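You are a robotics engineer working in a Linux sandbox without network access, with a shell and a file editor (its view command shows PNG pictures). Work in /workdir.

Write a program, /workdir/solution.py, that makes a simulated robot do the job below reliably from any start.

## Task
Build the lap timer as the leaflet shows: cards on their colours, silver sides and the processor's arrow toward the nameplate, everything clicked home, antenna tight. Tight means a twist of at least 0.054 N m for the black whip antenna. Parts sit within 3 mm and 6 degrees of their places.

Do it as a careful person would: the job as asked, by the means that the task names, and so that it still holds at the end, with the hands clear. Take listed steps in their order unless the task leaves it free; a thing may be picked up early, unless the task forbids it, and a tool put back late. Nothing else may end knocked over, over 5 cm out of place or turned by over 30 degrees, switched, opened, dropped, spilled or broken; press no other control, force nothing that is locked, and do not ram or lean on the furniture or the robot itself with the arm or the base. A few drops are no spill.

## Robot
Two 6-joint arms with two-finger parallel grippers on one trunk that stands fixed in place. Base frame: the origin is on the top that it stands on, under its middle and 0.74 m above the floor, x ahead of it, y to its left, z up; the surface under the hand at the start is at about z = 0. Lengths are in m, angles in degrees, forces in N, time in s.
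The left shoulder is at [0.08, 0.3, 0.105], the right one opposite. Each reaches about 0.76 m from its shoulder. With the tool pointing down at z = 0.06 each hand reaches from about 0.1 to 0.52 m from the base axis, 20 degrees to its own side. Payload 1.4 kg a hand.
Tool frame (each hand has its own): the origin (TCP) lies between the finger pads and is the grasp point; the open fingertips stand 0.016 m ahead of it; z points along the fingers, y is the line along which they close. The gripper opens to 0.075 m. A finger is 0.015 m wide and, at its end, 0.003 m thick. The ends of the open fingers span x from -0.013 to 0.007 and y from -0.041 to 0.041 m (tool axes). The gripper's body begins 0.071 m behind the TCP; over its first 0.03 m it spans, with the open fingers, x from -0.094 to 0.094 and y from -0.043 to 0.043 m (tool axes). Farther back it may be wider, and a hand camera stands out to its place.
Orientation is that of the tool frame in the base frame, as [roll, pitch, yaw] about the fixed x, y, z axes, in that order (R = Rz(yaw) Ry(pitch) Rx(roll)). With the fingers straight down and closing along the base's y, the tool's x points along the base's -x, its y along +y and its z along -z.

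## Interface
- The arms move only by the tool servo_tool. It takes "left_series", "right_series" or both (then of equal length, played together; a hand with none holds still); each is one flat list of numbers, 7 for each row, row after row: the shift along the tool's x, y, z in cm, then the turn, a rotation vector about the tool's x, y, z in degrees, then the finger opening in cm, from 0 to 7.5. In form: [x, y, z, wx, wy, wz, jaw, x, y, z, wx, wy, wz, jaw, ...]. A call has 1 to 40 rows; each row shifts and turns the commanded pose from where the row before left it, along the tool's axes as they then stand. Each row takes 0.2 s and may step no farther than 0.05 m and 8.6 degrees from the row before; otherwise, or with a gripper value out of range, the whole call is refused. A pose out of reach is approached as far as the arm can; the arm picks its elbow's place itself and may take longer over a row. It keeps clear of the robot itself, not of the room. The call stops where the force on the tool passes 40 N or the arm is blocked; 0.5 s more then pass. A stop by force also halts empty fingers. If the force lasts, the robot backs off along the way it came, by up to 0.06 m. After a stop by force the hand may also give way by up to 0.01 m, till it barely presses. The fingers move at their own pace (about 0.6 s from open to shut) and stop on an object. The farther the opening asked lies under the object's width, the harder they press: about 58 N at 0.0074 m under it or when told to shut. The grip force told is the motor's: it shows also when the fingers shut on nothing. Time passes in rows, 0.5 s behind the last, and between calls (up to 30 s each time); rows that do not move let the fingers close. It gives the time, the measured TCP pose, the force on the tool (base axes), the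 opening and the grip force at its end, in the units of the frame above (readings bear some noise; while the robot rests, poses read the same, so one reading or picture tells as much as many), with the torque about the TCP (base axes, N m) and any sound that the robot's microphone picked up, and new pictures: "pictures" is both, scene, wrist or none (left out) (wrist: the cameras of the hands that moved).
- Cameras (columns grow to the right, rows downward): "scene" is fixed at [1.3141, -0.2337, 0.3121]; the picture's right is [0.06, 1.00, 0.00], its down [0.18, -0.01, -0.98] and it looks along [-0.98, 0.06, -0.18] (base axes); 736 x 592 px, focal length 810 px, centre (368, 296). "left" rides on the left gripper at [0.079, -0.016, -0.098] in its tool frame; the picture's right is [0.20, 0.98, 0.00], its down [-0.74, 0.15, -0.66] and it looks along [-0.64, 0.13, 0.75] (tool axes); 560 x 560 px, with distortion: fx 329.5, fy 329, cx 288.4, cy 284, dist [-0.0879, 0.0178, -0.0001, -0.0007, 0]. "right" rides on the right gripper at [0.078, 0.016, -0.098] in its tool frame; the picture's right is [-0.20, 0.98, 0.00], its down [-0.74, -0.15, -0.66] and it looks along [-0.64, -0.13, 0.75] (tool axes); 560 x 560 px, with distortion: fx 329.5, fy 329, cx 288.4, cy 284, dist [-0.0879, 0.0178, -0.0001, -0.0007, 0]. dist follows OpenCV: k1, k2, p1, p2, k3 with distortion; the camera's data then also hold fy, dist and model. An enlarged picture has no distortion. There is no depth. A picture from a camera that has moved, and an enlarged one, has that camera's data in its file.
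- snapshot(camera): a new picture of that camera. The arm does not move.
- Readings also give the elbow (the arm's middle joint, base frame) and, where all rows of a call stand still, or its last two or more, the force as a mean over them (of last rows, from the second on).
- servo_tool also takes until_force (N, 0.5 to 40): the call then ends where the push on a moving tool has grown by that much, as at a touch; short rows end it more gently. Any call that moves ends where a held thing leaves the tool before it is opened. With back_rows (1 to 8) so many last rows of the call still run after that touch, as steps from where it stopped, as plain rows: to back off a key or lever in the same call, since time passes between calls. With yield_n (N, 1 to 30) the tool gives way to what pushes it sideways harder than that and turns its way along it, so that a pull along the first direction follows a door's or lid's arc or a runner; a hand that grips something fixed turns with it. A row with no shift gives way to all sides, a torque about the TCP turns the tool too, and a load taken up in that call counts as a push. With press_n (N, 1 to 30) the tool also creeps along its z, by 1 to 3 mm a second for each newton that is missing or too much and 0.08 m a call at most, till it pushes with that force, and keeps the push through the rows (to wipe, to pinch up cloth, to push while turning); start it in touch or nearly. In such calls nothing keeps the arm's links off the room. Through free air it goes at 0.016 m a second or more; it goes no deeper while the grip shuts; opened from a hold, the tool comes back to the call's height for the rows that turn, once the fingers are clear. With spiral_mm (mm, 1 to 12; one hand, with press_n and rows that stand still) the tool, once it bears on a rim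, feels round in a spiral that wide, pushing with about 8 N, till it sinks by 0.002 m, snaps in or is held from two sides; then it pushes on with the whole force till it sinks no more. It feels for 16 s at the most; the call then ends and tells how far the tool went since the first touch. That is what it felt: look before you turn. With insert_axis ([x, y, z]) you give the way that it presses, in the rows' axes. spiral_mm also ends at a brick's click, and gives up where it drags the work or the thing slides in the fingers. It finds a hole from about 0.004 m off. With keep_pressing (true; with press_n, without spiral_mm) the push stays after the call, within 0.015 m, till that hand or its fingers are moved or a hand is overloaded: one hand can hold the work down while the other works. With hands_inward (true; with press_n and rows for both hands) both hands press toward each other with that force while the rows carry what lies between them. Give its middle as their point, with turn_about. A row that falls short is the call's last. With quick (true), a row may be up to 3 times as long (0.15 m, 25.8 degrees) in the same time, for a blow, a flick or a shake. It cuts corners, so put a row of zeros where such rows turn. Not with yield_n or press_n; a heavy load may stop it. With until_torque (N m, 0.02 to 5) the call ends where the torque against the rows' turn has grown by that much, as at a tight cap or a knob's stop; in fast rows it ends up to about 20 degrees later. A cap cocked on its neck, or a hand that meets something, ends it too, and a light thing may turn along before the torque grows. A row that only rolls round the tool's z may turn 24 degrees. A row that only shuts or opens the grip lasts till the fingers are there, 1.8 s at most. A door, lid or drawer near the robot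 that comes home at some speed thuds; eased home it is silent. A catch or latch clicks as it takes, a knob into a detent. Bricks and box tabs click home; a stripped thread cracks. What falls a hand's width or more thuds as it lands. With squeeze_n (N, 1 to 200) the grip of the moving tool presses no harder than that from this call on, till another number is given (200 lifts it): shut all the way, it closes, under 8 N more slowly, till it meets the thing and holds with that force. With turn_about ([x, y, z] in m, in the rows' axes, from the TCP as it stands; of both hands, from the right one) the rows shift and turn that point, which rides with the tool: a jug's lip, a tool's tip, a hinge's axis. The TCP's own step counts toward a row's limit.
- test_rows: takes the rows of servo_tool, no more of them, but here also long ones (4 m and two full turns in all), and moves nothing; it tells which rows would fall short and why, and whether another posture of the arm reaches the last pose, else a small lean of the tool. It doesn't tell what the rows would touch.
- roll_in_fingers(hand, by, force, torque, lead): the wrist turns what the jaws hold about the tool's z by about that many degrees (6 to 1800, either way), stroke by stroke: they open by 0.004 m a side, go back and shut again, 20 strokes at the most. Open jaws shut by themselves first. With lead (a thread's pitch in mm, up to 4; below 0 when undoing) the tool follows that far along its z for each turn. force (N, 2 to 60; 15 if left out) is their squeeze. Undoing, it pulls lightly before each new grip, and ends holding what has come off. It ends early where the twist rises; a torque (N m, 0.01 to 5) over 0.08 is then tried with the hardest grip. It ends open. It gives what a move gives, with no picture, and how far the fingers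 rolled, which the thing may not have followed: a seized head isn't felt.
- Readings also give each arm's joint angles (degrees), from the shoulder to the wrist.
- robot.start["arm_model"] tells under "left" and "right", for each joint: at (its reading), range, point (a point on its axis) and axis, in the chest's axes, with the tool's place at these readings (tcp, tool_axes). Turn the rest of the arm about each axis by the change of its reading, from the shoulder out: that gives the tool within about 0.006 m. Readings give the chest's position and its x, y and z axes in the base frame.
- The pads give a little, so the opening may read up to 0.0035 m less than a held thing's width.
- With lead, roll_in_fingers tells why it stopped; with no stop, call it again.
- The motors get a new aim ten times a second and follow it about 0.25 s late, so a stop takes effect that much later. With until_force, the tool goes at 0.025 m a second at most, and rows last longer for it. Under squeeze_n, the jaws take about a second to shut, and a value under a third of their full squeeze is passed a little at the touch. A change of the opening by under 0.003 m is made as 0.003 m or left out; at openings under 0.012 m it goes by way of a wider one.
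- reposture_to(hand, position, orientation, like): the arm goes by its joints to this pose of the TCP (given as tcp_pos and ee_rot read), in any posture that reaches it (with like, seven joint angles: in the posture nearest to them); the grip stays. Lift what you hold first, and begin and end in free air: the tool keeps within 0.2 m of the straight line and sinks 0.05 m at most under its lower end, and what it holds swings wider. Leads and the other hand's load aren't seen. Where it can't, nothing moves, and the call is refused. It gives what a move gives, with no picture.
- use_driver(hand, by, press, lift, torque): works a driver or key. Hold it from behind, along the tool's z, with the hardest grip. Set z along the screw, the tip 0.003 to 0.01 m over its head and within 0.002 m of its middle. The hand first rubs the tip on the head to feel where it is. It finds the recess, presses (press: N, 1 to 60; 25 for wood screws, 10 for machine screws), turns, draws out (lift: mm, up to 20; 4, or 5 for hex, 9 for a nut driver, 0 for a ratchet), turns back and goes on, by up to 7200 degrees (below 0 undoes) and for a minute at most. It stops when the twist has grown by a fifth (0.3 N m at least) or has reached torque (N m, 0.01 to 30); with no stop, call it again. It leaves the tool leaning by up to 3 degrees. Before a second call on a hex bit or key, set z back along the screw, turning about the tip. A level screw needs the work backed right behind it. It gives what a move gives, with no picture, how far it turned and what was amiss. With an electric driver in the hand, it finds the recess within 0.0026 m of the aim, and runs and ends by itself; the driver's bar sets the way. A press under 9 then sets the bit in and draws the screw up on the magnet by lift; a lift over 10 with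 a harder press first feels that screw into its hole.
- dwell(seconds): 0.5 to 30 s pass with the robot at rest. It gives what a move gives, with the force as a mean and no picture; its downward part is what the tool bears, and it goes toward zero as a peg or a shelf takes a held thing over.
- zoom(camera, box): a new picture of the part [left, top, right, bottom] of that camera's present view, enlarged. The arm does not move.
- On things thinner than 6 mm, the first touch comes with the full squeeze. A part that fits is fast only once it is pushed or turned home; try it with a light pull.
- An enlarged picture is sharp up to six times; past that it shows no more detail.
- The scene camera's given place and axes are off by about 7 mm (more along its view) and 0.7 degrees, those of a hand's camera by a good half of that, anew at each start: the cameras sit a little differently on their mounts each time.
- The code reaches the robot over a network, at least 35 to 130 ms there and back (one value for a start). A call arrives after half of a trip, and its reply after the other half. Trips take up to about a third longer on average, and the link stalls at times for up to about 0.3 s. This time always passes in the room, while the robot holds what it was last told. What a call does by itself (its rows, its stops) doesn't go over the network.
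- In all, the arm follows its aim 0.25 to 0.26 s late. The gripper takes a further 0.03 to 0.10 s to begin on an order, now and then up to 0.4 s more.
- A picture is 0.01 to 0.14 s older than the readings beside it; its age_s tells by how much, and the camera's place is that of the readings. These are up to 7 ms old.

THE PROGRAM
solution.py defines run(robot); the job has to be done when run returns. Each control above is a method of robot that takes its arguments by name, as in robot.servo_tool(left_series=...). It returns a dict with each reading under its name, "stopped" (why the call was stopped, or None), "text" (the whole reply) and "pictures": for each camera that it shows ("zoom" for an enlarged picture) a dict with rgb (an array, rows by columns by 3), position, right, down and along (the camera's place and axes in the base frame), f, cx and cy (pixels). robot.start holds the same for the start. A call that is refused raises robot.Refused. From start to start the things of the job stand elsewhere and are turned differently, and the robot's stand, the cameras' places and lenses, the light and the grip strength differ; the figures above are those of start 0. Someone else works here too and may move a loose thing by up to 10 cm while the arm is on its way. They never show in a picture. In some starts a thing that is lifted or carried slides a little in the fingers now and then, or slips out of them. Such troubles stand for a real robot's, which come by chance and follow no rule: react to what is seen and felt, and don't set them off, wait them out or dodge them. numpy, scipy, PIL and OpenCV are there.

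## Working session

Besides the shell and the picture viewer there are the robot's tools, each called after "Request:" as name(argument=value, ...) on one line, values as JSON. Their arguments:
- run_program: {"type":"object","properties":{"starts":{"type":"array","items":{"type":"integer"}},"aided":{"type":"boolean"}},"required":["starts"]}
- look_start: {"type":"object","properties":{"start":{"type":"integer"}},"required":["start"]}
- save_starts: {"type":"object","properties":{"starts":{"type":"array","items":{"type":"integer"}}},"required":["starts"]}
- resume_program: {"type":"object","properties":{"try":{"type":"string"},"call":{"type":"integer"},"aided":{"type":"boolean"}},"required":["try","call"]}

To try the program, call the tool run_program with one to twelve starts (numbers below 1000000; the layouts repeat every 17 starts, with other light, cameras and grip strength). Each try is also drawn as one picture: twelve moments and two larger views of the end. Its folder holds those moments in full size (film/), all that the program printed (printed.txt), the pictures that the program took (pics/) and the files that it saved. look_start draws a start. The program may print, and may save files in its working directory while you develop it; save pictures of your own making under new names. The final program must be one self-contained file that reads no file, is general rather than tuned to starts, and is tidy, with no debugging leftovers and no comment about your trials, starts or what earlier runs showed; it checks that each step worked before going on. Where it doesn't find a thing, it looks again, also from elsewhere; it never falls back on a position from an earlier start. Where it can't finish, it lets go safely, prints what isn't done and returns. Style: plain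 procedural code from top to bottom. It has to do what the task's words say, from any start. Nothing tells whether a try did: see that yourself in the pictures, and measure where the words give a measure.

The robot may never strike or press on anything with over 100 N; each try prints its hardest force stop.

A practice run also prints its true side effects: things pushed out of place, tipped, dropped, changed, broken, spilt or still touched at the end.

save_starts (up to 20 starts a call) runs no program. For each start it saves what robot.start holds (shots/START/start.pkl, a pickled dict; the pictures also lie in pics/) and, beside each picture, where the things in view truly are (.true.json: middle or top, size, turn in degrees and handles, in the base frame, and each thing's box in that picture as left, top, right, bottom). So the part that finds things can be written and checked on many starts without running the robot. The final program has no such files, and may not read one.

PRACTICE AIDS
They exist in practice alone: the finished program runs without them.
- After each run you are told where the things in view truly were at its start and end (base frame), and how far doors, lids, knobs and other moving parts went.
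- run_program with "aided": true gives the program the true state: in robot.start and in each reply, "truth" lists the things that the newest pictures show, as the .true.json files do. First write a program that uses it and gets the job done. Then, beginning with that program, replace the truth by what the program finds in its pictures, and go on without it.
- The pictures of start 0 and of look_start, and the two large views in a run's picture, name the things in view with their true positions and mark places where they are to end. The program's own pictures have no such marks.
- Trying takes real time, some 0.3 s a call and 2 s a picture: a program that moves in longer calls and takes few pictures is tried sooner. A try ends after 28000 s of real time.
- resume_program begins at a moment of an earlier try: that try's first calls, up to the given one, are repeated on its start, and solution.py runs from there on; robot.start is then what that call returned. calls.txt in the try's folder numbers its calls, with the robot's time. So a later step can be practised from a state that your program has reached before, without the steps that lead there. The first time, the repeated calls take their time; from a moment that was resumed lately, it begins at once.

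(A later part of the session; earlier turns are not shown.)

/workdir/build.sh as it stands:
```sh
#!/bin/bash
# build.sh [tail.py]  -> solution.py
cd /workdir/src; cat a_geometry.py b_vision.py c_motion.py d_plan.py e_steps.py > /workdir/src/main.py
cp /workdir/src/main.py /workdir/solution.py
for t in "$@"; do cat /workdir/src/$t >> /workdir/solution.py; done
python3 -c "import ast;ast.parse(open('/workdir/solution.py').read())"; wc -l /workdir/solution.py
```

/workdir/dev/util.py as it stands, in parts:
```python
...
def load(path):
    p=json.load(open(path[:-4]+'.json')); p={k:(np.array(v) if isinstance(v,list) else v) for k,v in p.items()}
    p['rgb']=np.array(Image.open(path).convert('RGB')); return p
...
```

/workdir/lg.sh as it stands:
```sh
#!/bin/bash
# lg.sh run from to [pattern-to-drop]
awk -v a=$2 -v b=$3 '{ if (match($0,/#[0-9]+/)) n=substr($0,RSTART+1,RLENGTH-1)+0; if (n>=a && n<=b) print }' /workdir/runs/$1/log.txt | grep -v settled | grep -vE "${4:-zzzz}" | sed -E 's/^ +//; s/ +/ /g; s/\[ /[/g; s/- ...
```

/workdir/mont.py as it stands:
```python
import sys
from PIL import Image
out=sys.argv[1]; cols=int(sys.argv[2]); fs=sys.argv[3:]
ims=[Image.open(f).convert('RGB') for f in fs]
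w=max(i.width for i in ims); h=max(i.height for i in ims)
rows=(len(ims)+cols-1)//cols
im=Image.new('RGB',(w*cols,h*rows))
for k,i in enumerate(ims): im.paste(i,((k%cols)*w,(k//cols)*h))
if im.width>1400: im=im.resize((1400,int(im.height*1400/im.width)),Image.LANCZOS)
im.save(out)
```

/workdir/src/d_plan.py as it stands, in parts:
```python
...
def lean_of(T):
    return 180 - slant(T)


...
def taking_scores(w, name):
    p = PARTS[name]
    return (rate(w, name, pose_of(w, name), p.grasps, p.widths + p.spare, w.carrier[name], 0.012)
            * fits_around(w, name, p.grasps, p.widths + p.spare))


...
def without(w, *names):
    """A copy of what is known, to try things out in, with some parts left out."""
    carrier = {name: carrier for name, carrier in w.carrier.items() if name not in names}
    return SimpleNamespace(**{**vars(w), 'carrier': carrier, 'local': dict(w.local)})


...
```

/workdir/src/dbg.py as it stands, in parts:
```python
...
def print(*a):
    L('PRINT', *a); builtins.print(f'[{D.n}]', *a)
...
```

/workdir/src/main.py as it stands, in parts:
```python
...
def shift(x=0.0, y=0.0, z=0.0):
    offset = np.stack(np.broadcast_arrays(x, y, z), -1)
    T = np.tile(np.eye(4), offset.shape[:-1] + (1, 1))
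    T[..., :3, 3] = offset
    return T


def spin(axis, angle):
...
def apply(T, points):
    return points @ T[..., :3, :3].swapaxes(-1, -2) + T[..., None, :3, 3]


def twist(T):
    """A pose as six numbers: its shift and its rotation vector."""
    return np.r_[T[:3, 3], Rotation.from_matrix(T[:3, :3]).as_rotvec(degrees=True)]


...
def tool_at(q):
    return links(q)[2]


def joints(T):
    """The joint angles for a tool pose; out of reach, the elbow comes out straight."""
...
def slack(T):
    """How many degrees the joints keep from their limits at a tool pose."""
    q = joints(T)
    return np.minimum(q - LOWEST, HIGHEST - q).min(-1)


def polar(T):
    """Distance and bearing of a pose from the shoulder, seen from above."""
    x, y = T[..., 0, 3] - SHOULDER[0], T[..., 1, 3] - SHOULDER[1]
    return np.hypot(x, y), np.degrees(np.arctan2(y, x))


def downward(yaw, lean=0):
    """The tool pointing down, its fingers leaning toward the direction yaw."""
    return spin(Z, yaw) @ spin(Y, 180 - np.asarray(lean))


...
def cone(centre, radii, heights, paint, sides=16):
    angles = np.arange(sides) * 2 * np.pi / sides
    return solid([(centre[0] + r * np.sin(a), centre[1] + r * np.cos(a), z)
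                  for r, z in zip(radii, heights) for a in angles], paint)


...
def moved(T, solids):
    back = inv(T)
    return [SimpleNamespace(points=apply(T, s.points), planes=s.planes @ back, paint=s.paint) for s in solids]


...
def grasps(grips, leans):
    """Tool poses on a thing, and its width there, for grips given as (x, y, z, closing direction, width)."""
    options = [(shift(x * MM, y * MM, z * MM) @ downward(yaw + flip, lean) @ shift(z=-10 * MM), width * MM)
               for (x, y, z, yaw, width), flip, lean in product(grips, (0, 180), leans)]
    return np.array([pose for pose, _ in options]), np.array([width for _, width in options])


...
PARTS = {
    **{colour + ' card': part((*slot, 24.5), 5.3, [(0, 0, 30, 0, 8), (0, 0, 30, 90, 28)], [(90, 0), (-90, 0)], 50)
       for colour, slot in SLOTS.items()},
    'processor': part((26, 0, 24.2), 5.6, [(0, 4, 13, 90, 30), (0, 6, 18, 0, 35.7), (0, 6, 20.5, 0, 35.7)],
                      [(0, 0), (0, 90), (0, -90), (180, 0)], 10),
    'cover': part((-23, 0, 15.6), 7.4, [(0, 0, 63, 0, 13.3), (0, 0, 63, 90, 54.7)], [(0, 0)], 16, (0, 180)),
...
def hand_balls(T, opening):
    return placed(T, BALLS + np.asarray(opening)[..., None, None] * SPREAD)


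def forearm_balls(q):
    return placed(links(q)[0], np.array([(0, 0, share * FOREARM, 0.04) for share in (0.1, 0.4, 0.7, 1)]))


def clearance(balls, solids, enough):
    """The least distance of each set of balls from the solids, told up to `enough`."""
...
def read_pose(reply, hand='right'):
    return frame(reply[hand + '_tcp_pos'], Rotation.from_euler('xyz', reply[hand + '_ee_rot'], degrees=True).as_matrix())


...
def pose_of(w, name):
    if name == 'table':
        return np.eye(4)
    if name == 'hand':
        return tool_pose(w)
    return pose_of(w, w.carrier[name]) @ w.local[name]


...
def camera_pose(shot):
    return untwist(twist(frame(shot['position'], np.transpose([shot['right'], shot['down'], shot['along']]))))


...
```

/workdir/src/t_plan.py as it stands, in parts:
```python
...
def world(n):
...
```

```bash
cd /workdir; ./lg.sh 025_start5 84 128 | grep -v "^>[tlc]" | cut -c1-170 | sed -E 's/ Mz[-0-9.]+//; s/inbase //' | head -70
```

```text
#84 t96 3r [-0.9 -1.4 -23.9 0 0 0 ] j44 -> (393,-340,86 h-101 s173) g43.6 F[-2.3 0.4 -2.2] sl23 
#85 look base d15 dr1.00 q 0.80 OK [0.6 3.7 -3.2 0.2 -0.2 -0.5] | err [-0.8 2.2 -0.1] yaw 3.0 tilt 0.0/0
>move_part ('red card', True) @85
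>plan_move red card 
grasp [0 0 40] lean 0 z[0 0 -10] w28 -> base (-70,19,24 h0 s0)
>grip red card 
#86 t99 9r [-168.8 161.1 -32.8 4.3 0.6 -28 ] j44 -> (234,-179,117 h-73 s170) g43.6 F[4.4 1.6 2.3] sl21 
#87 t100 1r [2.2 5.2 19.9 -5.5 3.1 -0.3] j44 -> (231,-180,97 h-73 s175) g43.6 F[-0.8 -2.2 0.4] sl21 
#88 t101 2r [1.1 -0.7 1.1 -0.4 0.3 0.4] j44 -> (231,-181,94 h-73 s176) g43.6 F[-0.6 -0.5 -0.8] sl21 
#89 look card stand d5 dr1.00 q 0.92 OK [-5.5 10.3 1.7 0.3 0.1 0.3] | err [1.1 8.1 -0.7] yaw 3.0 tilt 0.0/0
#90 look red card d2 dr0.15 q 0.92 OK [-0.2 0.1 0.1 0 0.2 0.1] | err [2.1 7.2 0.1] yaw 3.1 tilt 0.2/0
#91 t103 3r [-11.7 5.4 19 0 -0.7 -0.4] j44 -> (225,-174,77 h-73 s176) g43.6 F[0.4 -0.1 1 ] sl26 
#92 look red card d1 dr0.24 q 0.28 0.93 OK [0.1 2.1 0.6 -0.2 -0.2 0.2] | err [2.1 7.4 0.3] yaw 3.3 tilt 0.3/0
#93 t104 4r [-4.6 2.4 23.4 0 -0.3 -0.5] j44 -> (223,-170,54 h-72 s176) g43.6 F[1.2 0.4 0.9] sl31 
#94 look red card d1 dr0.25 q 0.87 OK [0.3 0.5 0.5 0.1 -0.3 -0.3] | err [2 7.3 0.4] yaw 3.1 tilt 0.3/0
#95 t106 1r [0 0 0 0 0 0] j0 -> (223,-170,54 h-72 s176) g26.8 F[0 -0.5 0.9] sl31 
#96 t107 5r [0.1 -1.1 -16 0 0 0 ] j0 -> (223,-170,66 h-72 s176) g26.8 F[0.3 0.6 -0.6] sl28 
#97 t108 3r [0.2 -1 -15 0 0 0 ] j0 -> (223,-171,81 h-72 s176) g26.8 F[1.2 -0.2 -1.2] sl25 
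#98 look red card d2 dr0.27 q 0.68 0.69 OK [-0.7 1.6 -0.3 0.6 0 0.2] | est [172.2 -96.3 51.9] true [178.5 -82.6 52 ] yaw -151.6/-152.0 tilt 0.3/0
>plan_move red card 
grasp [0.3 -0.9 40.4] lean 1 z[0 -0.2 -10 ] w28 -> base (-70,19,24 h0 s0)
>put red card 
#99 t110 4r [-1.7 -6.5 -41.6 11.3 -6.5 0.6] j0 -> (224,-170,124 h-72 s164) g26.8 F[4.4 2.4 2.4] sl24 
#100 t118 37r [-197.4 -51.2 29.9 9.4 10.9 206.8] j0 -> (438,-335,127 h80 s176) g26.8 F[-9 1.2 -4.2] sl12 
#101 t120 2r [-1.9 1.2 0.4 0.2 -0.4 0.5] j0 -> (439,-337,128 h79 s176) g26.8 F[-4.9 1.7 -2.4] sl12 
#102 look base d5 dr1.00 q 0.29 0.84 OK [4 12.2 -4 0.6 -0.4 -0.7] | err [-2.9 -1.9 -0.1] yaw 2.2 tilt 0.0/0
#103 look red card d2 dr0.15 q 0.90 OK [0 0 0 0 0 0] | est [-75.4 6.9 104.7] true [-75.6 7.7 104 ] yaw 0.6/0.0 tilt 0.7/1
#104 t122 5r [-11 -7.4 27.2 0.3 -0.7 0.5] j0 -> (433,-346,98 h78 s176) g26.8 F[2.9 -0.3 0.3] sl18 
#105 look base d1 dr0.30 q 0.81 OK [0.1 0.6 0.6 -0.3 0.3 0 ] | err [-3.1 -2.1 -0.1] yaw 2.2 tilt 0.0/0
#105 look red card d2 dr0.15 q 0.75 OK [0.1 0.9 -0.2 1.6 0 0 ] | est [-71.7 17.3 74.3] true [-72.1 18 74 ] yaw -0.3/-1.0 tilt 1.8/1
#106 t124 4r [-2 -3 16.6 -0.6 1.6 -0.2] j0 -> (430,-350,82 h79 s177) g26.8 F[2.7 -0.6 -0.3] sl22 
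#107 look base d1 dr0.24 q 0.80 OK [0.4 0.1 -0.2 0 0 0.1] | err [-3.2 -2 -0.1] yaw 2.3 tilt 0.0/0
#107 look red card d2 dr0.15 q 0.80 OK [-0.1 0.6 0 1.1 0 0 ] | est [-70.1 21.2 58.4] true [-70 21.6 58 ] yaw -0.2/-1.0 tilt 1.3/2
#108 t125 2r [1.7 -0.5 5.6 -0.2 1.2 -0.1] j0 -> (430,-349,77 h79 s176) g26.8 F[2.1 -0.7 0.5] sl24 
#109 look base d1 dr0.19 q 0.79 OK [0 -0.2 -0.1 0 0.1 0.1] | err [-3.2 -1.9 -0.1] yaw 2.3 tilt 0.0/0
#109 look red card d2 dr0.15 q 0.80 OK [0 0 0 0 0 0] | est [-70.1 20 53 ] true [-70.4 19.4 53 ] yaw 0.0/0.0 tilt 0.0/3
#110 t126 2r [1 -0.1 1.2 0 0 0 ] j0 -> (430,-349,76 h79 s176) g26.8 F[0.5 -1 0.8] sl24 
#111 look base d1 dr0.16 q 0.78 OK [0.1 -0.3 -0.1 0 0 0 ] | err [-3.2 -1.8 -0.1] yaw 2.4 tilt 0.0/0
#111 look red card d2 dr0.15 q 0.81 OK [0 0 0 0 0 0] | est [-70.4 20 52.6] true [-70.7 20.4 53 ] yaw 0.0/0.0 tilt 0.1/3
#112 t128 2r [1 -0.5 1.7 0.1 0 0 ] j0 -> (429,-348,73 h79 s176) g26.8 F[1 -0.5 -0.3] sl25 
#113 look base d1 dr0.17 q 0.78 OK [0.1 -0.9 -0.2 0 0 0.1] | err [-3.2 -1.3 -0.1] yaw 2.5 tilt 0.0/0
#113 look red card d2 dr0.15 q 0.79 OK [0 0 0 0 0 0] | est [-69.1 20 49.6] true [-69.5 19.7 50 ] yaw 0.0/0.0 tilt 0.1/3
#114 t129 2r [1 0.9 -0.6 -0.1 0 0 ] j0 -> (430,-347,73 h79 s176) g26.8 F[-0.2 -0.3 -0.9] sl25 
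#115 look base d1 dr0.16 q 0.79 OK [0.1 -0.5 0.2 0 0 0.1] | err [-3.1 -1.1 -0.1] yaw 2.5 tilt 0.0/0
#115 look red card d2 dr0.15 q 0.79 OK [0 0 0 0 0 0] | est [-69.4 19.9 50.1] true [-69.5 19.7 50 ] yaw 0.0/0.0 tilt 0.1/3
#116 t131 2r [0.9 0.7 -0.2 -0.1 0 0 ] j0 -> (431,-347,74 h79 s176) g26.8 F[0.9 -0.5 0.2] sl25 
#117 look base d1 dr0.16 q 0.78 OK [-0.1 0.1 0 0 0 0 ] | err [-3.1 -1.1 -0.1] yaw 2.5 tilt 0.0/0
#117 look red card d2 dr0.15 q 0.81 OK [0 0 0 0 0 0] | est [-70 19.3 50.1] true [-70.4 19.4 50 ] yaw -0.4/-1.0 tilt 0.0/3
#118 t132 4r [0.2 -0.4 6.3 0 0 -0.4] j0 -> (433,-345,72 h79 s176) g26.8 F[0.7 -1.5 2.5] sl26 
#119 t133 1r [1.4 1.5 -4 -0.7 -0.2 0.1] j0 -> (433,-345,72 h79 s175) g26.8 F[2.9 -1.3 -1.3] sl26 
>press_home ('red card',) @119
#120 t135 8r [0 0 0 0 0 0] j0 {'press_n': 4} -> (433,-345,71 h79 s175) g26.8 F[2.2 -1.7 5.8] sl27 
#121 t138 8r [0 0 0 0 0 0] j0 {'press_n': 10} -> (433,-345,71 h79 s175) g26.8 F[1.1 -1.2 9.5] sl28 
#122 t140 8r [0 0 0 0 0 0] j0 {'press_n': 16} -> (432,-345,70 h79 s174) g26.8 F[-0.6 -3.6 16.1] sl29 
#123 t142 8r [0 0 0 0 0 0] j0 {'press_n': 22} -> (432,-346,68 h79 s173) g26.8 F[-3.2 -4.1 20.5] sl29 
#124 t144 8r [0 0 0 0 0 0] j0 {'press_n': 28} -> (432,-346,67 h79 s173) g27.0 F[-5.6 -4 25.9] sl31 
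#125 t147 8r [0 0 0 0 0 0] j0 {'press_n': 1} -> (432,-345,70 h79 s173) g27.0 F[-8 -2.2 8.8] sl30 
#126 t148 6r [0.4 1.9 -15.9 0 0 0 ] j0 -> (434,-345,71 h79 s174) g27.0 F[-3.7 -0.3 3.5] sl28 
#127 t150 3r [0.3 1.5 -14.9 0 0 0 ] j0 -> (436,-344,78 h79 s175) g27.0 F[-2.1 0.1 -1.8] sl26 
#128 look red card d2 dr0.34 q 0.90 OK [-0.2 -0.8 -1.1 -0.4 0.2 -0.5] | est [-75.6 14.7 56.2] true [-74.5 15.2 55 ] yaw -0.4/0.0 tilt 0.5/3
PRINT red card: the red card has not clicked
>back_off 
```

```bash
cd /workdir; R=runs/025_start5; python3 mont.py pics/m.png 3 $R/v0094_redcard.jpg $R/v0098_redcard.jpg $R/v0103_redcard.jpg $R/v0105_redcard2.jpg $R/v0107_redcard2.jpg $R/v0117_redcard2.jpg
```

```text
(no output)
```

View /workdir/pics/m.png

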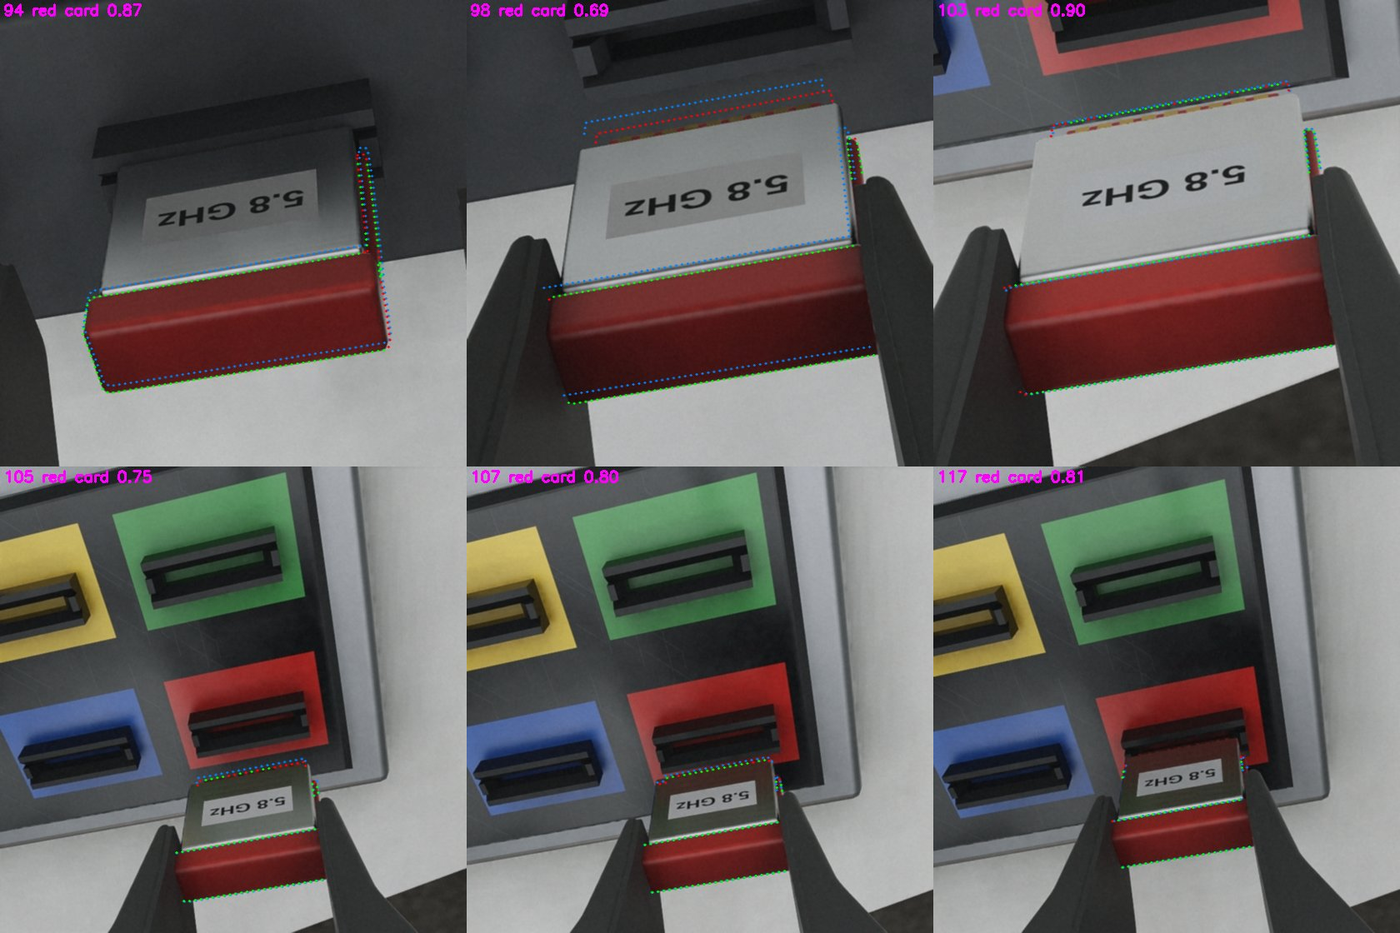

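```bash
cd /workdir; f() { ./lg.sh $1 $2 $3 | grep -v "^>[lc]" | cut -c1-170 | sed -E 's/ Mz[-0-9.]+//; s/inbase //'; }; f 025_start4 322 372; echo; f 025_start1 239 252; echo; f 025_start6 48 62
```

```text
#322 look processor d2 dr0.15 q 0.91 OK [-0.1 -0.1 -0.5 0.3 -0.8 0.1] | est [25.8 -0.1 33.9] true [26.3 -0.6 34 ] yaw 0.1/0.0 tilt 0.8/0
PRINT The processor is home.
>move_part ('cover', True) @322
>pull_cover 
>travel (709,-137,103 h104 s124) 
#323 t369 3r [0 -2.6 -61.4 3.9 -12.4 0.5] j0 -> (346,-343,140 h-168 s170) g0.0 F[-3.7 -0.2 -2.7] sl19 
#324 t373 18r [-152.1 255 214.9 -29.1 -24.4 91.3] j0 -> (712,-140,108 h104 s126) g0.0 F[-13.2 -3.3 -1.2] sl30 
#325 t374 2r [0.1 -5.7 3.1 0.3 0.1 -0.1] j0 -> (713,-140,104 h104 s126) g0.0 F[-0.3 0 0.8] sl32 
#326 look cover d5 dr1.00 q 0.93 OK [-5.3 -8.8 -1.3 -0.7 0.5 -0.5] | err [-2.9 6.1 0.3] yaw -179.3 tilt 0.2/0
#327 t376 5r [1.6 -9.3 44.9 -0.1 0 -0.1] j0 -> (741,-133,67 h104 s126) g0.0 F[-3 -1.6 0.4] sl18 
#328 look cover d5 dr0.79 q 0.87 OK [-0.6 -0.8 -0.1 -0.1 -0.1 0 ] | err [-2.4 6.1 0.2] yaw -179.3 tilt 0.1/0
#329 t378 3r [0.8 -1.9 4.9 -0.3 -0.1 0 ] j0 -> (743,-131,63 h104 s126) g0.0 F[-2.8 -0.4 0.4] sl17 
#330 t385 33r [-2.8 -20 -57.1 -0.1 -0.2 0.1] j0 -> (687,-144,78 h104 s126) g0.0 F[4.7 0.9 -2.2] sl32 
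#331 look cover d20 dr0.75 q 0.86 OK [-0.8 -9.2 0 0 0.1 7.2] | err [-3.2 3.1 0.4] yaw -179.2 tilt 0.3/0
>move_part ('cover', True) @331
>pull_cover 
>travel (680,-142,103 h104 s124) 
#332 t386 1r [1 15.7 -11.9 -1 0.4 -0.2] j0 -> (687,-143,100 h104 s125) g0.0 F[-1.2 -0.1 -0.7] sl32 
#333 t387 2r [-0.2 -0.1 1.5 0.1 0 -0.2] j0 -> (688,-143,102 h104 s125) g0.0 F[0.9 0.5 1.8] sl32 
#334 look cover d5 dr0.57 q 0.92 OK [-0.1 0.2 -0.5 -0.1 0 0 ] | err [-3.2 2.9 0.4] yaw -179.2 tilt 0.3/0
#335 t389 5r [1.6 -13 37.8 0.2 0.1 -0.1] j0 -> (708,-138,72 h104 s125) g0.0 F[-3 -0.8 0.2] sl32 
#336 look cover d5 dr0.49 q 0.81 OK [1 -1.1 0.1 0 0.1 -0.1] | err [-3.3 4.1 0.5] yaw -179.3 tilt 0.4/0
#337 t390 4r [2.6 -7.3 8 0.1 0.1 -0.1] j0 -> (712,-136,64 h104 s125) g0.0 F[-0.7 -0.2 0.1] sl32 
#338 t398 34r [-0.9 -22.4 -57.5 0.2 -0.1 0.1] j0 -> (653,-148,77 h104 s126) g0.0 F[0.9 1.1 -1.6] sl32 
#339 look cover d20 dr0.60 q 0.90 OK [-11.2 -16.8 -0.3 0.1 -0.1 0.1] | err [-4 2.7 0.4] yaw -179.2 tilt 0.3/0
>move_part ('cover', True) @339
>plan_move cover 
grasp [0 9.2 66.8] lean 68 z[0 -9.2 -3.8] w55 -> table (519,-148,0 h77 s0)
>grip cover 
>travel (682,-169,85 h-131 s113) 
#340 t399 3r [2.4 26.5 -77.8 -4 -0.3 -0.2] j71 -> (606,-158,147 h104 s122) g71.0 F[8.4 1.8 0.9] sl32 
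#341 t404 19r [-38 -29.5 56.6 -25.7 9.6 -108.6] j71 -> (688,-164,150 h-116 s110) g71.0 F[-12.8 0.1 -2.7] sl34 
#342 t405 2r [64.1 2.8 24 -1.9 4.6 3.9] j71 -> (690,-165,81 h-129 s115) g71.0 F[3.1 -0.4 1 ] sl34 
#343 t406 2r [-0.1 -1 -1 -0.1 -0.1 -0.1] j71 -> (690,-167,81 h-129 s115) g71.0 F[-0.1 -0.5 0.9] sl34 
#344 look cover d5 dr1.00 q 0.84 OK [-4.8 1.4 -1.9 -0.2 -0.7 -1.1] | err [-2.7 0.7 0.3] yaw 179.9 tilt 0.2/0
#345 t407 3r [1.6 -3.7 22.2 0.6 -0.4 1 ] j71 -> (706,-159,73 h-130 s114) g71.0 F[-3.9 -1.5 0.3] sl26 
#346 look cover d1 dr0.69 q 0.77 OK [2.6 -0.7 0 0.2 -0.1 0.2] | err [-2.8 0.9 0.3] yaw 180.0 tilt 0.2/0
#347 t409 5r [-0.9 5.2 26 0.1 0.3 0.3] j71 -> (718,-136,62 h-130 s114) g71.0 F[-3 -0.4 0.8] sl19 
#348 look cover d1 dr0.53 q 0.71 0.71 OK [-0.2 -0.4 0.3 0 0.1 -0.3] | err [-2.8 0.9 0.3] yaw 179.8 tilt 0.2/0
#349 t410 2r [-0.2 -2.1 -0.7 0.5 0.3 0.3] j71 -> (720,-138,62 h-131 s114) g71.0 F[-3.5 -0.8 -0.5] sl17 
#350 look cover d1 dr0.34 q 0.72 0.72 OK [-0.4 0 0.1 0 0 -0.1] | err [-2.7 0.9 0.3] yaw 179.8 tilt 0.2/0
#351 t412 1r [0 0 0 0 0 0] j0 -> (720,-138,62 h-131 s114) g55.5 F[-1.9 -0.2 0.4] sl17 
#352 t414 6r [-14.6 -0.2 -6.6 0 0 0 ] j0 -> (717,-137,65 h-133 s115) g55.5 F[-14.1 -0.2 -2.6] sl15 
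#353 t415 3r [-13.5 0.1 -6.5 0 0 0 ] j0 -> (715,-138,75 h-135 s116) g55.5 F[-1.6 -0.3 -1.1] sl11 
#354 look cover d2 dr0.31 q 0.67 0.66 OK [0.1 0.6 -0.4 0.2 0.1 0.2] | est [-370.5 -124.5 48 ] true [-370.8 -133.6 47 ] yaw -53.2/128.0 tilt 2.6/3
>plan_move cover 
grasp [-0.7 9.1 66.4] lean 68 z[0 -9.2 -3.8] w55 -> table (527,-139,0 h76 s0)
>put cover 
>travel (518,-138,96 h166 s112) 
#355 t417 4r [-61.8 -0.4 -28.6 1.7 -4.5 -3.6] j0 -> (716,-139,138 h-127 s112) g55.2 F[-0.5 -0.5 -1.6] sl11 
#356 t420 20r [60.6 23.9 -149.8 53.9 -2.7 31.1] j0 -> (641,-116,156 h-165 s114) g0.0 F[1.7 0.7 0.9] sl54 stopped in row 11 (right hand): the held thing left the to
PRINT cover: the fingers have lost their hold
>back_off 
>search @356
>travel (386,-148,300 h-155 s135) 
#357 t423 11r [25.4 45.9 -274.3 -8.8 22.3 -7 ] j0 -> (394,-149,292 h-154 s137) g0.0 F[1.2 -0.7 0 ] sl25 
#358 t424 2r [-1.5 -0.8 -1 -0.4 -0.1 -0.1] j0 -> (393,-149,297 h-154 s136) g0.0 F[-1.3 0.6 -3.1] sl24 
#359 look leaflet d4 dr1.00 q 0.80 OK [-1.3 -4.5 -1.9 -0.3 0 -0.6] | err [-8.7 1 -0.5] yaw 0.3 tilt 0.0/0
#362 find cover q 0.30 0.26 0.27 0.34 0.89 0.39 0.43 0.64 FOUND (647,-109,0 h115 s0) | err [-6.1 1.4 0.4] yaw -178.7 tilt 0.4/0
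>move_part ('cover', True) @362
>plan_move cover 
grasp [0 7.1 70.1] lean 45 z[0 -7.1 -7.1] w55 -> table (492,-121,0 h39 s0)
>grip cover 
>travel (612,-125,103 h-155 s135) 
#363 t428 8r [-17.3 -69.2 291.7 -0.1 1 -0.7] j71 -> (616,-126,99 h-153 s138) g70.7 F[7.3 3 1.6] sl32 
#364 t429 2r [-0.7 -2.6 0.9 0.1 -0.3 0.4] j71 -> (619,-128,100 h-153 s137) g70.7 F[-0.3 -0.5 0.7] sl32 
#365 look cover d5 dr1.00 q 0.90 OK [-0.7 -2.4 0.8 -0.3 -0.2 -0.1] | err [-5.2 1.4 0.3] yaw -178.7 tilt 0.3/0
#366 t430 3r [-0.7 0.4 23.5 0 0 0.4] j71 -> (631,-123,82 h-154 s137) g70.7 F[-3.6 -0.6 -1.3] sl28 
#367 look cover d1 dr0.70 q 0.91 OK [1.8 -0.6 0.3 0 0 0.1] | err [-5.2 1.5 0.3] yaw -178.7 tilt 0.3/0
#368 t432 5r [-4.8 1.8 23.6 0.1 -0.5 -0.1] j71 -> (652,-115,68 h-154 s136) g70.7 F[-3.1 -1.5 -0.4] sl20 
#369 look cover d1 dr0.54 q 0.88 OK [0.7 -0.7 0.1 0.1 0.1 0 ] | err [-5.2 1.6 0.3] yaw -178.7 tilt 0.3/0
#370 t433 2r [1 3.9 -1 0.1 0.6 -0.2] j71 -> (650,-110,69 h-154 s137) g70.7 F[-2.1 -1 -1.5] sl18 
#371 look cover d1 dr0.36 q 0.89 OK [-0.4 0 0.3 0 0 0 ] | err [-5.2 1.5 0.3] yaw -178.7 tilt 0.3/0
#372 t434 2r [2.2 -1.4 -0.4 0.1 0 0 ] j71 -> (649,-112,66 h-154 s137) g70.7 F[2.1 1.9 0.7] sl20 

#239 look green card d2 dr0.15 q 0.78 OK [0 0.2 0 -0.8 0.2 0 ] | est [-70 -18.7 42.5] true [-69.7 -19 42 ] yaw -0.0/0.0 tilt 0.8/1
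PRINT The green card is home.
>move_part ('processor', True) @239
>plan_move processor 
grasp [-3.8 6 27.2] lean 22 z[3.8 0 -9.2] w36 -> table (444,-103,0 h9 s0)
>grip processor 
>travel (377,-54,68 h141 s152) 
#240 t262 3r [-1.2 1.6 -68.5 12.5 -3.4 -0.3] j52 -> (374,-369,158 h-109 s169) g52.0 F[0.9 0.6 -0.2] sl16 
#241 t267 23r [-97.5 232.4 154.3 -20 20.7 113.2] j52 -> (379,-56,72 h142 s150) g52.0 F[-10.8 -4.5 -2.2] sl-0 
#242 t268 2r [-4.3 1.4 4.5 0.3 0.4 0.7] j52 -> (381,-56,66 h141 s150) g52.0 F[-2.9 -1.2 -1.1] sl-0 
#243 look processor d5 dr1.00 q 0.00 0.00 FAIL [0 0 0 0 0 0] | err [-81.1 53.9 4.2] yaw 54.8 tilt 50.1/25
#244 look processor d15 dr1.00 q 0.00 0.00 FAIL [0 0 0 0 0 0] | err [-81.1 53.9 4.2] yaw 54.8 tilt 50.1/25
PRINT processor: the processor is not where it was
>back_off 
#245 t269 1r [0 0 0 0 0 0] j52 -> (381,-56,66 h141 s150) g52.0 F[-2.4 -0.6 -0.2] sl0 
#246 t271 4r [0.7 -0.1 -18.1 -2.6 -0.7 -1.4] j52 -> (386,-59,76 h142 s151) g52.0 F[1.3 0.9 -1 ] sl0 
#247 t272 3r [6.3 0.5 -22.7 -3.8 -1.1 -2.2] j52 -> (391,-62,99 h144 s151) g52.0 F[2 1.6 0.8] sl1 
>search @247
>travel (290,-107,270 h-140 s147) 
#248 t273 3r [48.8 -34.6 -40.9 -2.9 -2 -1.8] j0 -> (349,-81,158 h146 s152) g0.0 F[8.6 3.1 2 ] sl1 
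#249 t278 20r [45.8 -2.4 -114.1 5.1 -37.1 -82.1] j0 -> (292,-110,270 h-141 s149) g0.0 F[-0.7 -1.8 -2.7] sl11 
#250 t279 2r [-3.4 -0.3 -0.6 0.3 -0.3 -0.5] j0 -> (293,-109,272 h-140 s149) g0.0 F[0 -0.4 -1.2] sl11 
#251 look leaflet d4 dr1.00 q 0.62 0.61 OK [10.1 -6.4 -2.7 -0.5 -0.8 -0.2] | err [-12.4 5.3 -0.5] yaw 1.4 tilt 0.0/0

#48 t40 6r [10.1 -180.7 -4.6 18.5 0.5 29 ] j0 -> (337,-431,267 h156 s148) g0.0 F[-2.8 2.2 -5.7] sl14 
#49 t41 2r [3 0.8 -0.6 -0.1 0.3 0.1] j0 -> (336,-429,267 h156 s148) g0.0 F[2.1 0.2 1.1] sl13 
error [0.7 0.2 -5.8 -0.2 -1.3 0.5] blocked 24843
>bring_base @50
>plan_slide 
slide 9 (450,-112,0 h-47 s0) (370,-192,0 h-107 s0)
>slide_base 
>grip base 
>travel (467,-131,85 h-47 s180) 
#51 t51 36r [-274.7 57.5 219.6 -33.2 10.2 -155.3] j66 -> (465,-126,81 h-47 s179) g65.5 F[4.8 3.1 0.6] sl9 
#52 t52 2r [5.4 0.6 1.2 -0.4 0.3 -0.4] j66 -> (467,-128,79 h-46 s179) g65.5 F[-2.8 -1.1 -1.8] sl9 
#53 look base d5 dr1.00 q 0.07 0.11 FAIL [0 0 0 0 0 0] | err [6.8 74.2 -0.1] yaw -1.3 tilt 0.0/0
#54 look base d15 dr1.00 q 0.07 0.34 FAIL [0 0 0 0 0 0] | err [6.8 74.2 -0.1] yaw -1.3 tilt 0.0/0
PRINT red card: the base is not where it was
>back_off 
#55 t54 1r [0 0 0 0 0 0] j66 -> (467,-128,79 h-46 s179) g65.5 F[-1.7 -0.4 -0.2] sl9 
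#56 t55 4r [0 0.4 -18 0 0 0 ] j66 -> (468,-128,97 h-46 s179) g65.5 F[-2.2 -1 -1.7] sl5 
#57 t57 4r [0.2 -0.2 -24.1 2.8 1.1 0 ] j66 -> (469,-128,116 h-46 s179) g65.5 F[0.7 1.4 -0.2] sl4 
>search @57
>travel (277,-175,230 h-150 s158) 
#58 t61 18r [48.3 163.2 -141.3 13.2 -10.4 103.2] j0 -> (279,-175,228 h-149 s159) g0.0 F[3.1 -0.4 3.9] sl8 
#59 t62 2r [0.9 0.7 2.3 -0.3 0 0.4] j0 -> (278,-175,226 h-150 s159) g0.0 F[2.6 -0.4 1.2] sl9 
#60 look leaflet d4 dr1.00 q 0.64 0.63 OK [1.4 0.8 4 0.4 0.1 -0.2] | err [-2.6 -2.5 -0.5] yaw -0.3 tilt 0.0/0
#62 find base q 0.64 0.64 0.17 0.66 FOUND (443,-189,0 h-45 s0) | err [0.3 -2.9 -0.1] yaw 0.8 tilt 0.0/0
>bring_base @62
>plan_slide 
slide 7 (443,-189,0 h-45 s0) (383,-249,0 h-90 s0)
>slide_base 
>grip base 
>travel (462,-207,85 h-135 s180) 
```

```bash
cd /workdir/src; cat > /tmp/tl.py <<'E'
import sys; sys.path.insert(0,'/workdir/src')
import t_plan as t, main as m, numpy as np
for n in (0,1,2,3,4,5,6,7,8,9,10,11,12,13,15,16):
    w=t.world(n); w=m.without(w,'processor','cover')
    for name in m.PARTS:
        if name in ('processor','cover'): continue
        p=m.PARTS[name]; s=m.taking_scores(w,name)
        signed=np.degrees(np.arcsin(p.grasps[:,2,0]))   # camera side higher (+) or lower (-)
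        ok=(s>0.05)&(m.lean_of(p.grasps)<70)
        if s[m.lean_of(p.grasps)<5].max()<0.6:
            print(n,name,'r%.0f b%.0f'%(m.polar(m.pose_of(w,name))[0]*1000,m.polar(m.pose_of(w,name))[1]),' '.join(f"w{p.widths[i]*1000:.0f}/{signed[i]:.0f}:{s[i]:.2f}" for i in np.flatnonzero(ok)[np.argsort(np.abs(signed[ok]),kind='stable')][:10]))
        del w.carrier[name]
E
python3 /tmp/tl.py
```

```text
3 log stick r505 b59 w9/-15:0.54 w9/-23:0.85 w18/-23:0.85 w9/-30:0.80 w18/-30:0.80 w9/-38:0.75 w18/-38:0.75 w9/-45:0.70 w18/-45:0.70 w9/-53:0.65
3 antenna r558 b63 w10/-38:0.06 w10/45:0.06 w10/-45:0.52 w10/-53:0.65 w10/-53:0.14 w10/-60:0.60 w10/-60:0.43
6 yellow card r249 b73 w8/-7:0.11 w8/15:0.60 w8/-15:0.59 w28/-15:0.24 w8/22:0.85 w8/-23:0.85 w28/-23:0.55 w8/-30:0.80 w8/30:0.80 w8/-38:0.41
9 antenna r328 b80 w10/-0:0.59 w10/7:0.64 w10/-7:0.35 w10/15:0.08 w10/-15:0.14 w10/22:0.67 w10/-23:0.09 w10/-30:0.14 w10/-30:0.06 w10/30:0.80
11 red card r372 b83 w28/7:0.10 w28/15:0.58 w8/-15:0.21 w28/22:0.85 w28/30:0.50
11 blue card r277 b78 w8/-30:0.22 w28/30:0.74 w28/38:0.67 w8/-38:0.39 w28/45:0.18 w8/-45:0.52 w8/-53:0.45
11 green card r324 b81 w8/7:0.10 w28/30:0.64 w28/38:0.42 w8/-53:0.13
11 log stick r515 b56 w9/-23:0.85 w18/-23:0.85 w9/-30:0.80 w18/-30:0.80 w9/-38:0.75 w18/-38:0.75 w9/-45:0.70 w18/-45:0.70 w9/-53:0.65 w18/-53:0.65
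11 antenna r565 b60 w10/-38:0.34 w10/-45:0.70 w10/-45:0.13 w10/-53:0.65 w10/-53:0.46 w10/-60:0.60 w10/-60:0.60
```

```bash
cd /workdir; ls shots/11/pics shots/11 runs/021_start28 | head -30; python3 mont.py pics/m.png 2 shots/11/pics/*scene.png runs/025_start3/film/$(ls runs/025_start3/film | sed -n 5p)
```

```text
runs/021_start28:
calls.txt
film
film.png
pics
printed.txt
solution.py
survey.pkl

shots/11:
pics
start.pkl

shots/11/pics:
000_left.json
000_left.png
000_left.true.json
000_right.json
000_right.png
000_right.true.json
000_scene.json
000_scene.png
000_scene.true.json
```

View /workdir/pics/m.png

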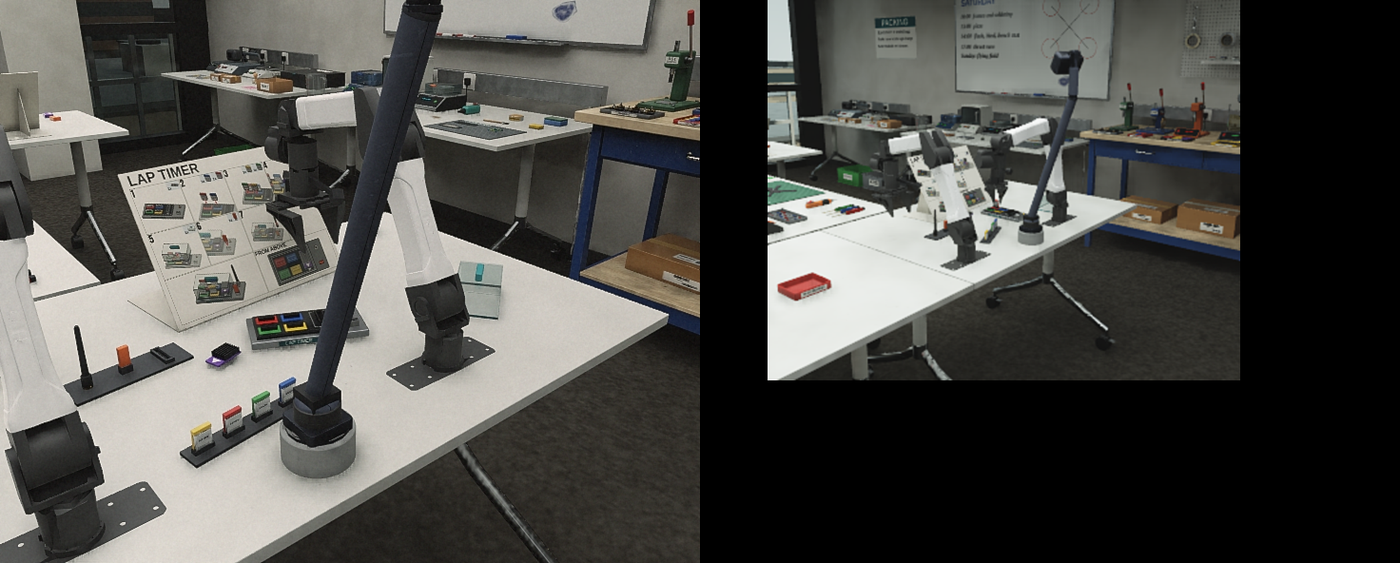

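```bash
cd /workdir/src; cat > /tmp/tm.py <<'E'
import sys; sys.path.insert(0,'/workdir/src')
import main as m, numpy as np, pickle, cv2
ims=[]
for s in (11,3,0):
    st=pickle.load(open(f'/workdir/shots/{s}/start.pkl','rb')); p=st['pictures']['scene']; C=m.camera_pose(p); print(C[:3,3])
    im=cv2.resize(np.array(p['rgb'])[...,::-1].copy(),None,fx=2,fy=2,interpolation=cv2.INTER_CUBIC)
    def P(x):
        q=m.apply(np.linalg.inv(C),np.array(x,float)/1000); return ((q[:,:2]/q[:,2:]*p['f']+(p['cx'],p['cy']))*2).astype(np.int32)
    a=np.linspace(0,6.284,40)
    for z,r,x in ((0,45,0),(45,45,0),(110,30,0),(200,25,-20),(300,25,-40),(400,25,-60)):
        cv2.polylines(im,[P(np.c_[x+r*np.cos(a),r*np.sin(a),z+0*a])],True,(0,0,255),1)
    c=P([(0,0,200)])[0]; x0=int(np.clip(c[0]-230,0,im.shape[1]-460)); y0=int(np.clip(c[1]-450,0,im.shape[0]-900))
    ims.append(im[y0:y0+900,x0:x0+460])
cv2.imwrite('/workdir/pics/m.png',np.hstack(ims))
E
python3 /tmp/tm.py
```

```text
[-0.5476  0.3874  0.5522]
[-1.0903  1.5732  0.6805]
[ 1.3141 -0.2337  0.3121]
```

View /workdir/pics/m.png

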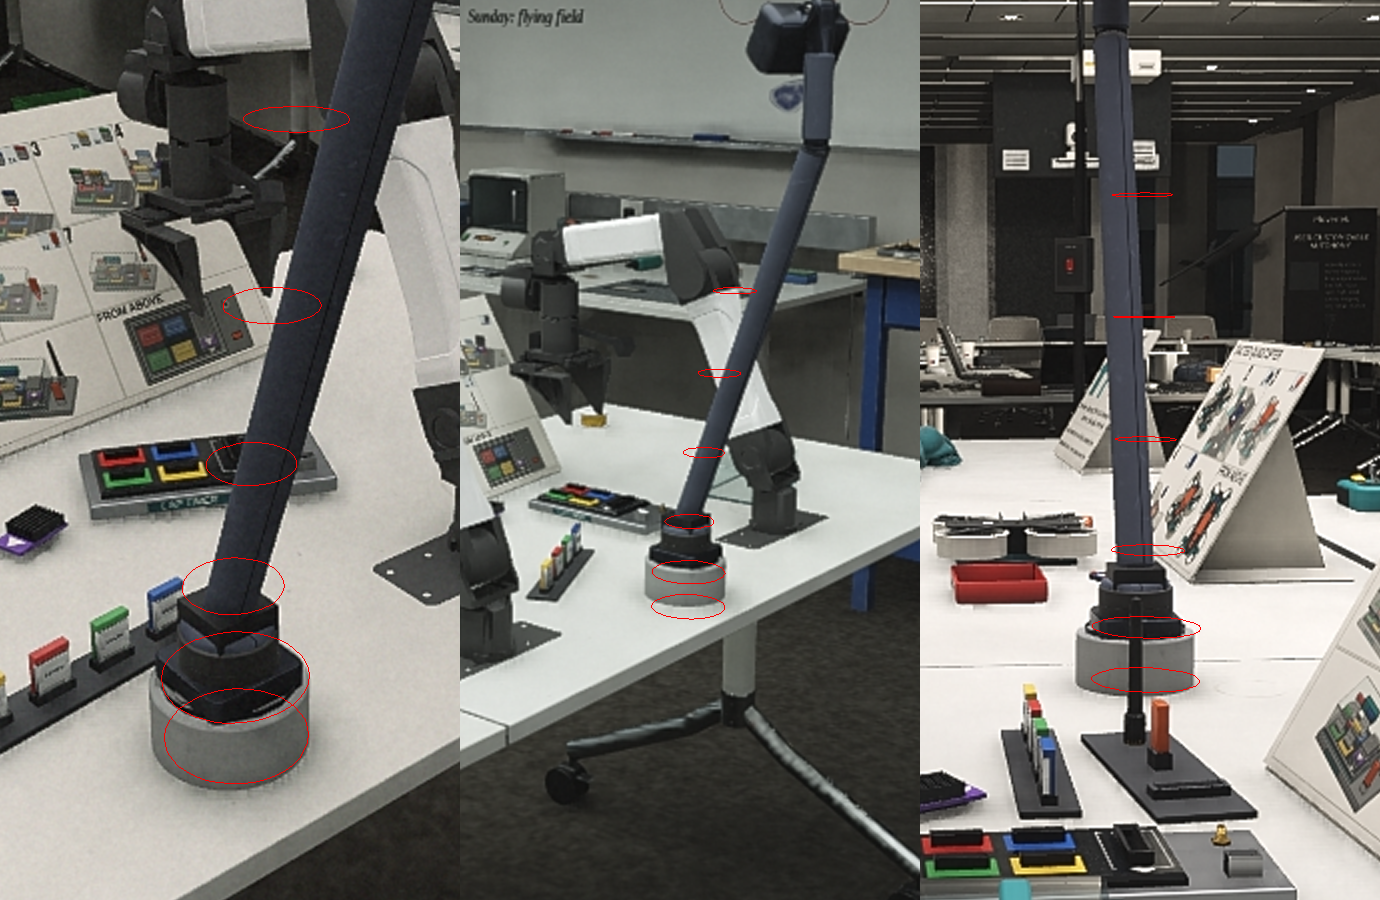

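```bash
cd /workdir/src; cat > probe.py <<'E'


def run(robot):
    T0 = read_pose(robot.start)
    foot = [cone((0, 0), (52, 35), (0, 100), 'hidden'), *moved(shift(z=0.095) @ spin(Y, -16), [cone((0, 0), (24, 24), (0, 600), 'hidden')])]
    for y, z, yaw in ((-0.03, 0.05, 0), (-0.03, 0.05, 90), (-0.03, 0.05, 45), (0.02, 0.05, 10), (0.07, 0.05, 10), (0.07, 0.05, 90), (0.07, 0.1, 170)):
        A = shift(0.26, y, z) @ downward(yaw)
        path = [T0, *tool_at(np.linspace(joints(T0), joints(A), 9))[1:], *(shift(-0.008 * i) @ A for i in range(1, 30))]
        rows = [[*twist(inv(a) @ b) * (100, 100, 100, 1, 1, 1), 3] for a, b in zip(path, path[1:])]
        r = robot.test_rows(right_series=np.round(rows, 4).ravel().tolist())
        print(y, z, yaw, r['text'][:260])
        P = np.array(path[9:]); b = np.concatenate([forearm_balls(joints(P)), hand_balls(P, 0.03)], -2)
        c = clearance(b, foot, 0.1)
        print('   model: row', [(9 + int(np.argmax(c < d)), int(d * 1000)) for d in (0.03, 0.02, 0.01, 0)], 'slack<0 at', 9 + int(np.argmax(slack(P) < 0)))
E
cd ..; ./build.sh probe.py
```

```text
1407 /workdir/solution.py
```

Request:
run_program(starts=[11], aided=true)

```text
start 11: the program ran to its end; ended at 1 s after 7 calls; force stops 0; side effects: none; picture: runs/026_start11/film.png
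truly, at the start (base frame, m): timer base middle [0.288, -0.185, 0.015], turned -114.0 degrees; red receiver card middle [0.103, 0.069, 0.025], turned -82.0 degrees; blue receiver card middle [0.116, -0.03, 0.025], turned -82.0 degrees; green receiver card middle [0.109, 0.02, 0.025], turned -82.0 degrees; yellow receiver card middle [0.096, 0.119, 0.025], turned -82.0 degrees; purple processor board middle [0.291, -0.017, 0.01], turned -161.0 degrees; clear cover middle [0.181, -0.527, 0.035], turned -53.0 degrees; orange log stick middle [0.35, 0.126, 0.03], turned -84.0 degrees; black whip antenna middle [0.343, 0.189, 0.059], turned 6.0 degrees; leaflet middle [0.546, -0.197, 0.133], turned -83.0 degrees; small parts stand middle [0.35, 0.121, 0.009], turned -84.0 degrees; receiver stand middle [0.106, 0.045, 0.007], turned -82.0 degrees; wire reel middle [0.63, -0.62, 0.013], turned -10.0 degrees
truly, at the end (base frame, m): timer base middle [0.288, -0.185, 0.015], turned -114.0 degrees; red receiver card middle [0.103, 0.069, 0.025], turned -82.0 degrees; blue receiver card middle [0.116, -0.03, 0.025], turned -82.0 degrees; green receiver card middle [0.109, 0.02, 0.025], turned -82.0 degrees; yellow receiver card middle [0.096, 0.119, 0.025], turned -82.0 degrees; purple processor board middle [0.291, -0.017, 0.01], turned -161.0 degrees; clear cover middle [0.181, -0.527, 0.035], turned -53.0 degrees; orange log stick middle [0.35, 0.126, 0.03], turned -84.0 degrees; black whip antenna middle [0.343, 0.189, 0.059], turned 6.0 degrees; leaflet middle [0.546, -0.197, 0.133], turned -83.0 degrees; small parts stand middle [0.35, 0.121, 0.009], turned -84.0 degrees; receiver stand middle [0.106, 0.045, 0.007], turned -82.0 degrees; wire reel middle [0.63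, -0.62, 0.013], turned -10.0 degrees
-0.03 0.05 0 right hand would fall short: row 29, 30, 31, 32, 33, 34, 35, 36, 37 (row 29: the arm would meet the robot's body; short by 0.004 m and 0.0 degrees; no clear posture reaches the last pose from here)
   model: row [(22, 30), (23, 20), (25, 10), (26, 0)] slack<0 at 9
-0.03 0.05 90 right hand would fall short: row 29, 30, 31, 32, 33, 34, 35, 36, 37 (row 29: the arm would meet the robot's body; short by 0.003 m and 0.0 degrees; no clear posture reaches the last pose from here)
   model: row [(26, 30), (28, 20), (29, 10), (30, 0)] slack<0 at 9
-0.03 0.05 45 right hand would fall short: row 30, 31, 32, 33, 34, 35, 36, 37 (row 30: the arm would meet the robot's body; short by 0.006 m and 0.0 degrees; no clear posture reaches the last pose from here)
   model: row [(28, 30), (29, 20), (31, 10), (32, 0)] slack<0 at 9
0.02 0.05 10 right hand would fall short: row 29, 30, 31, 32, 33, 34, 35, 36, 37 (row 29: the arm would meet the robot's body; short by 0.004 m and 0.0 degrees; no clear posture reaches the last pose from here)
   model: row [(22, 30), (24, 20), (25, 10), (26, 0)] slack<0 at 9
0.07 0.05 10 right hand would fall short: row 36, 37 (row 36: the arm would meet the robot's body; short by 0.01 m and 0.0 degrees; no clear posture reaches the last pose from here)
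   model: row [(28, 30), (35, 20), (36, 10), (9, 0)] slack<0 at 9
0.07 0.05 90 every row is in reach
   model: row [(31, 30), (32, 20), (34, 10), (35, 0)] slack<0 at 9
0.07 0.1 170 right hand would fall short: row 34, 35, 36, 37 (row 34: the arm would meet the robot's body; short by 0.01 m and 0.0 degrees; no clear posture reaches the last pose from here; it does with the tool turned by [-9.0, 12.0, 0.0] degrees about the base axes)
   model: row [(26, 30), (28, 20), (31, 10), (35, 0)] slack<0 at 9
```

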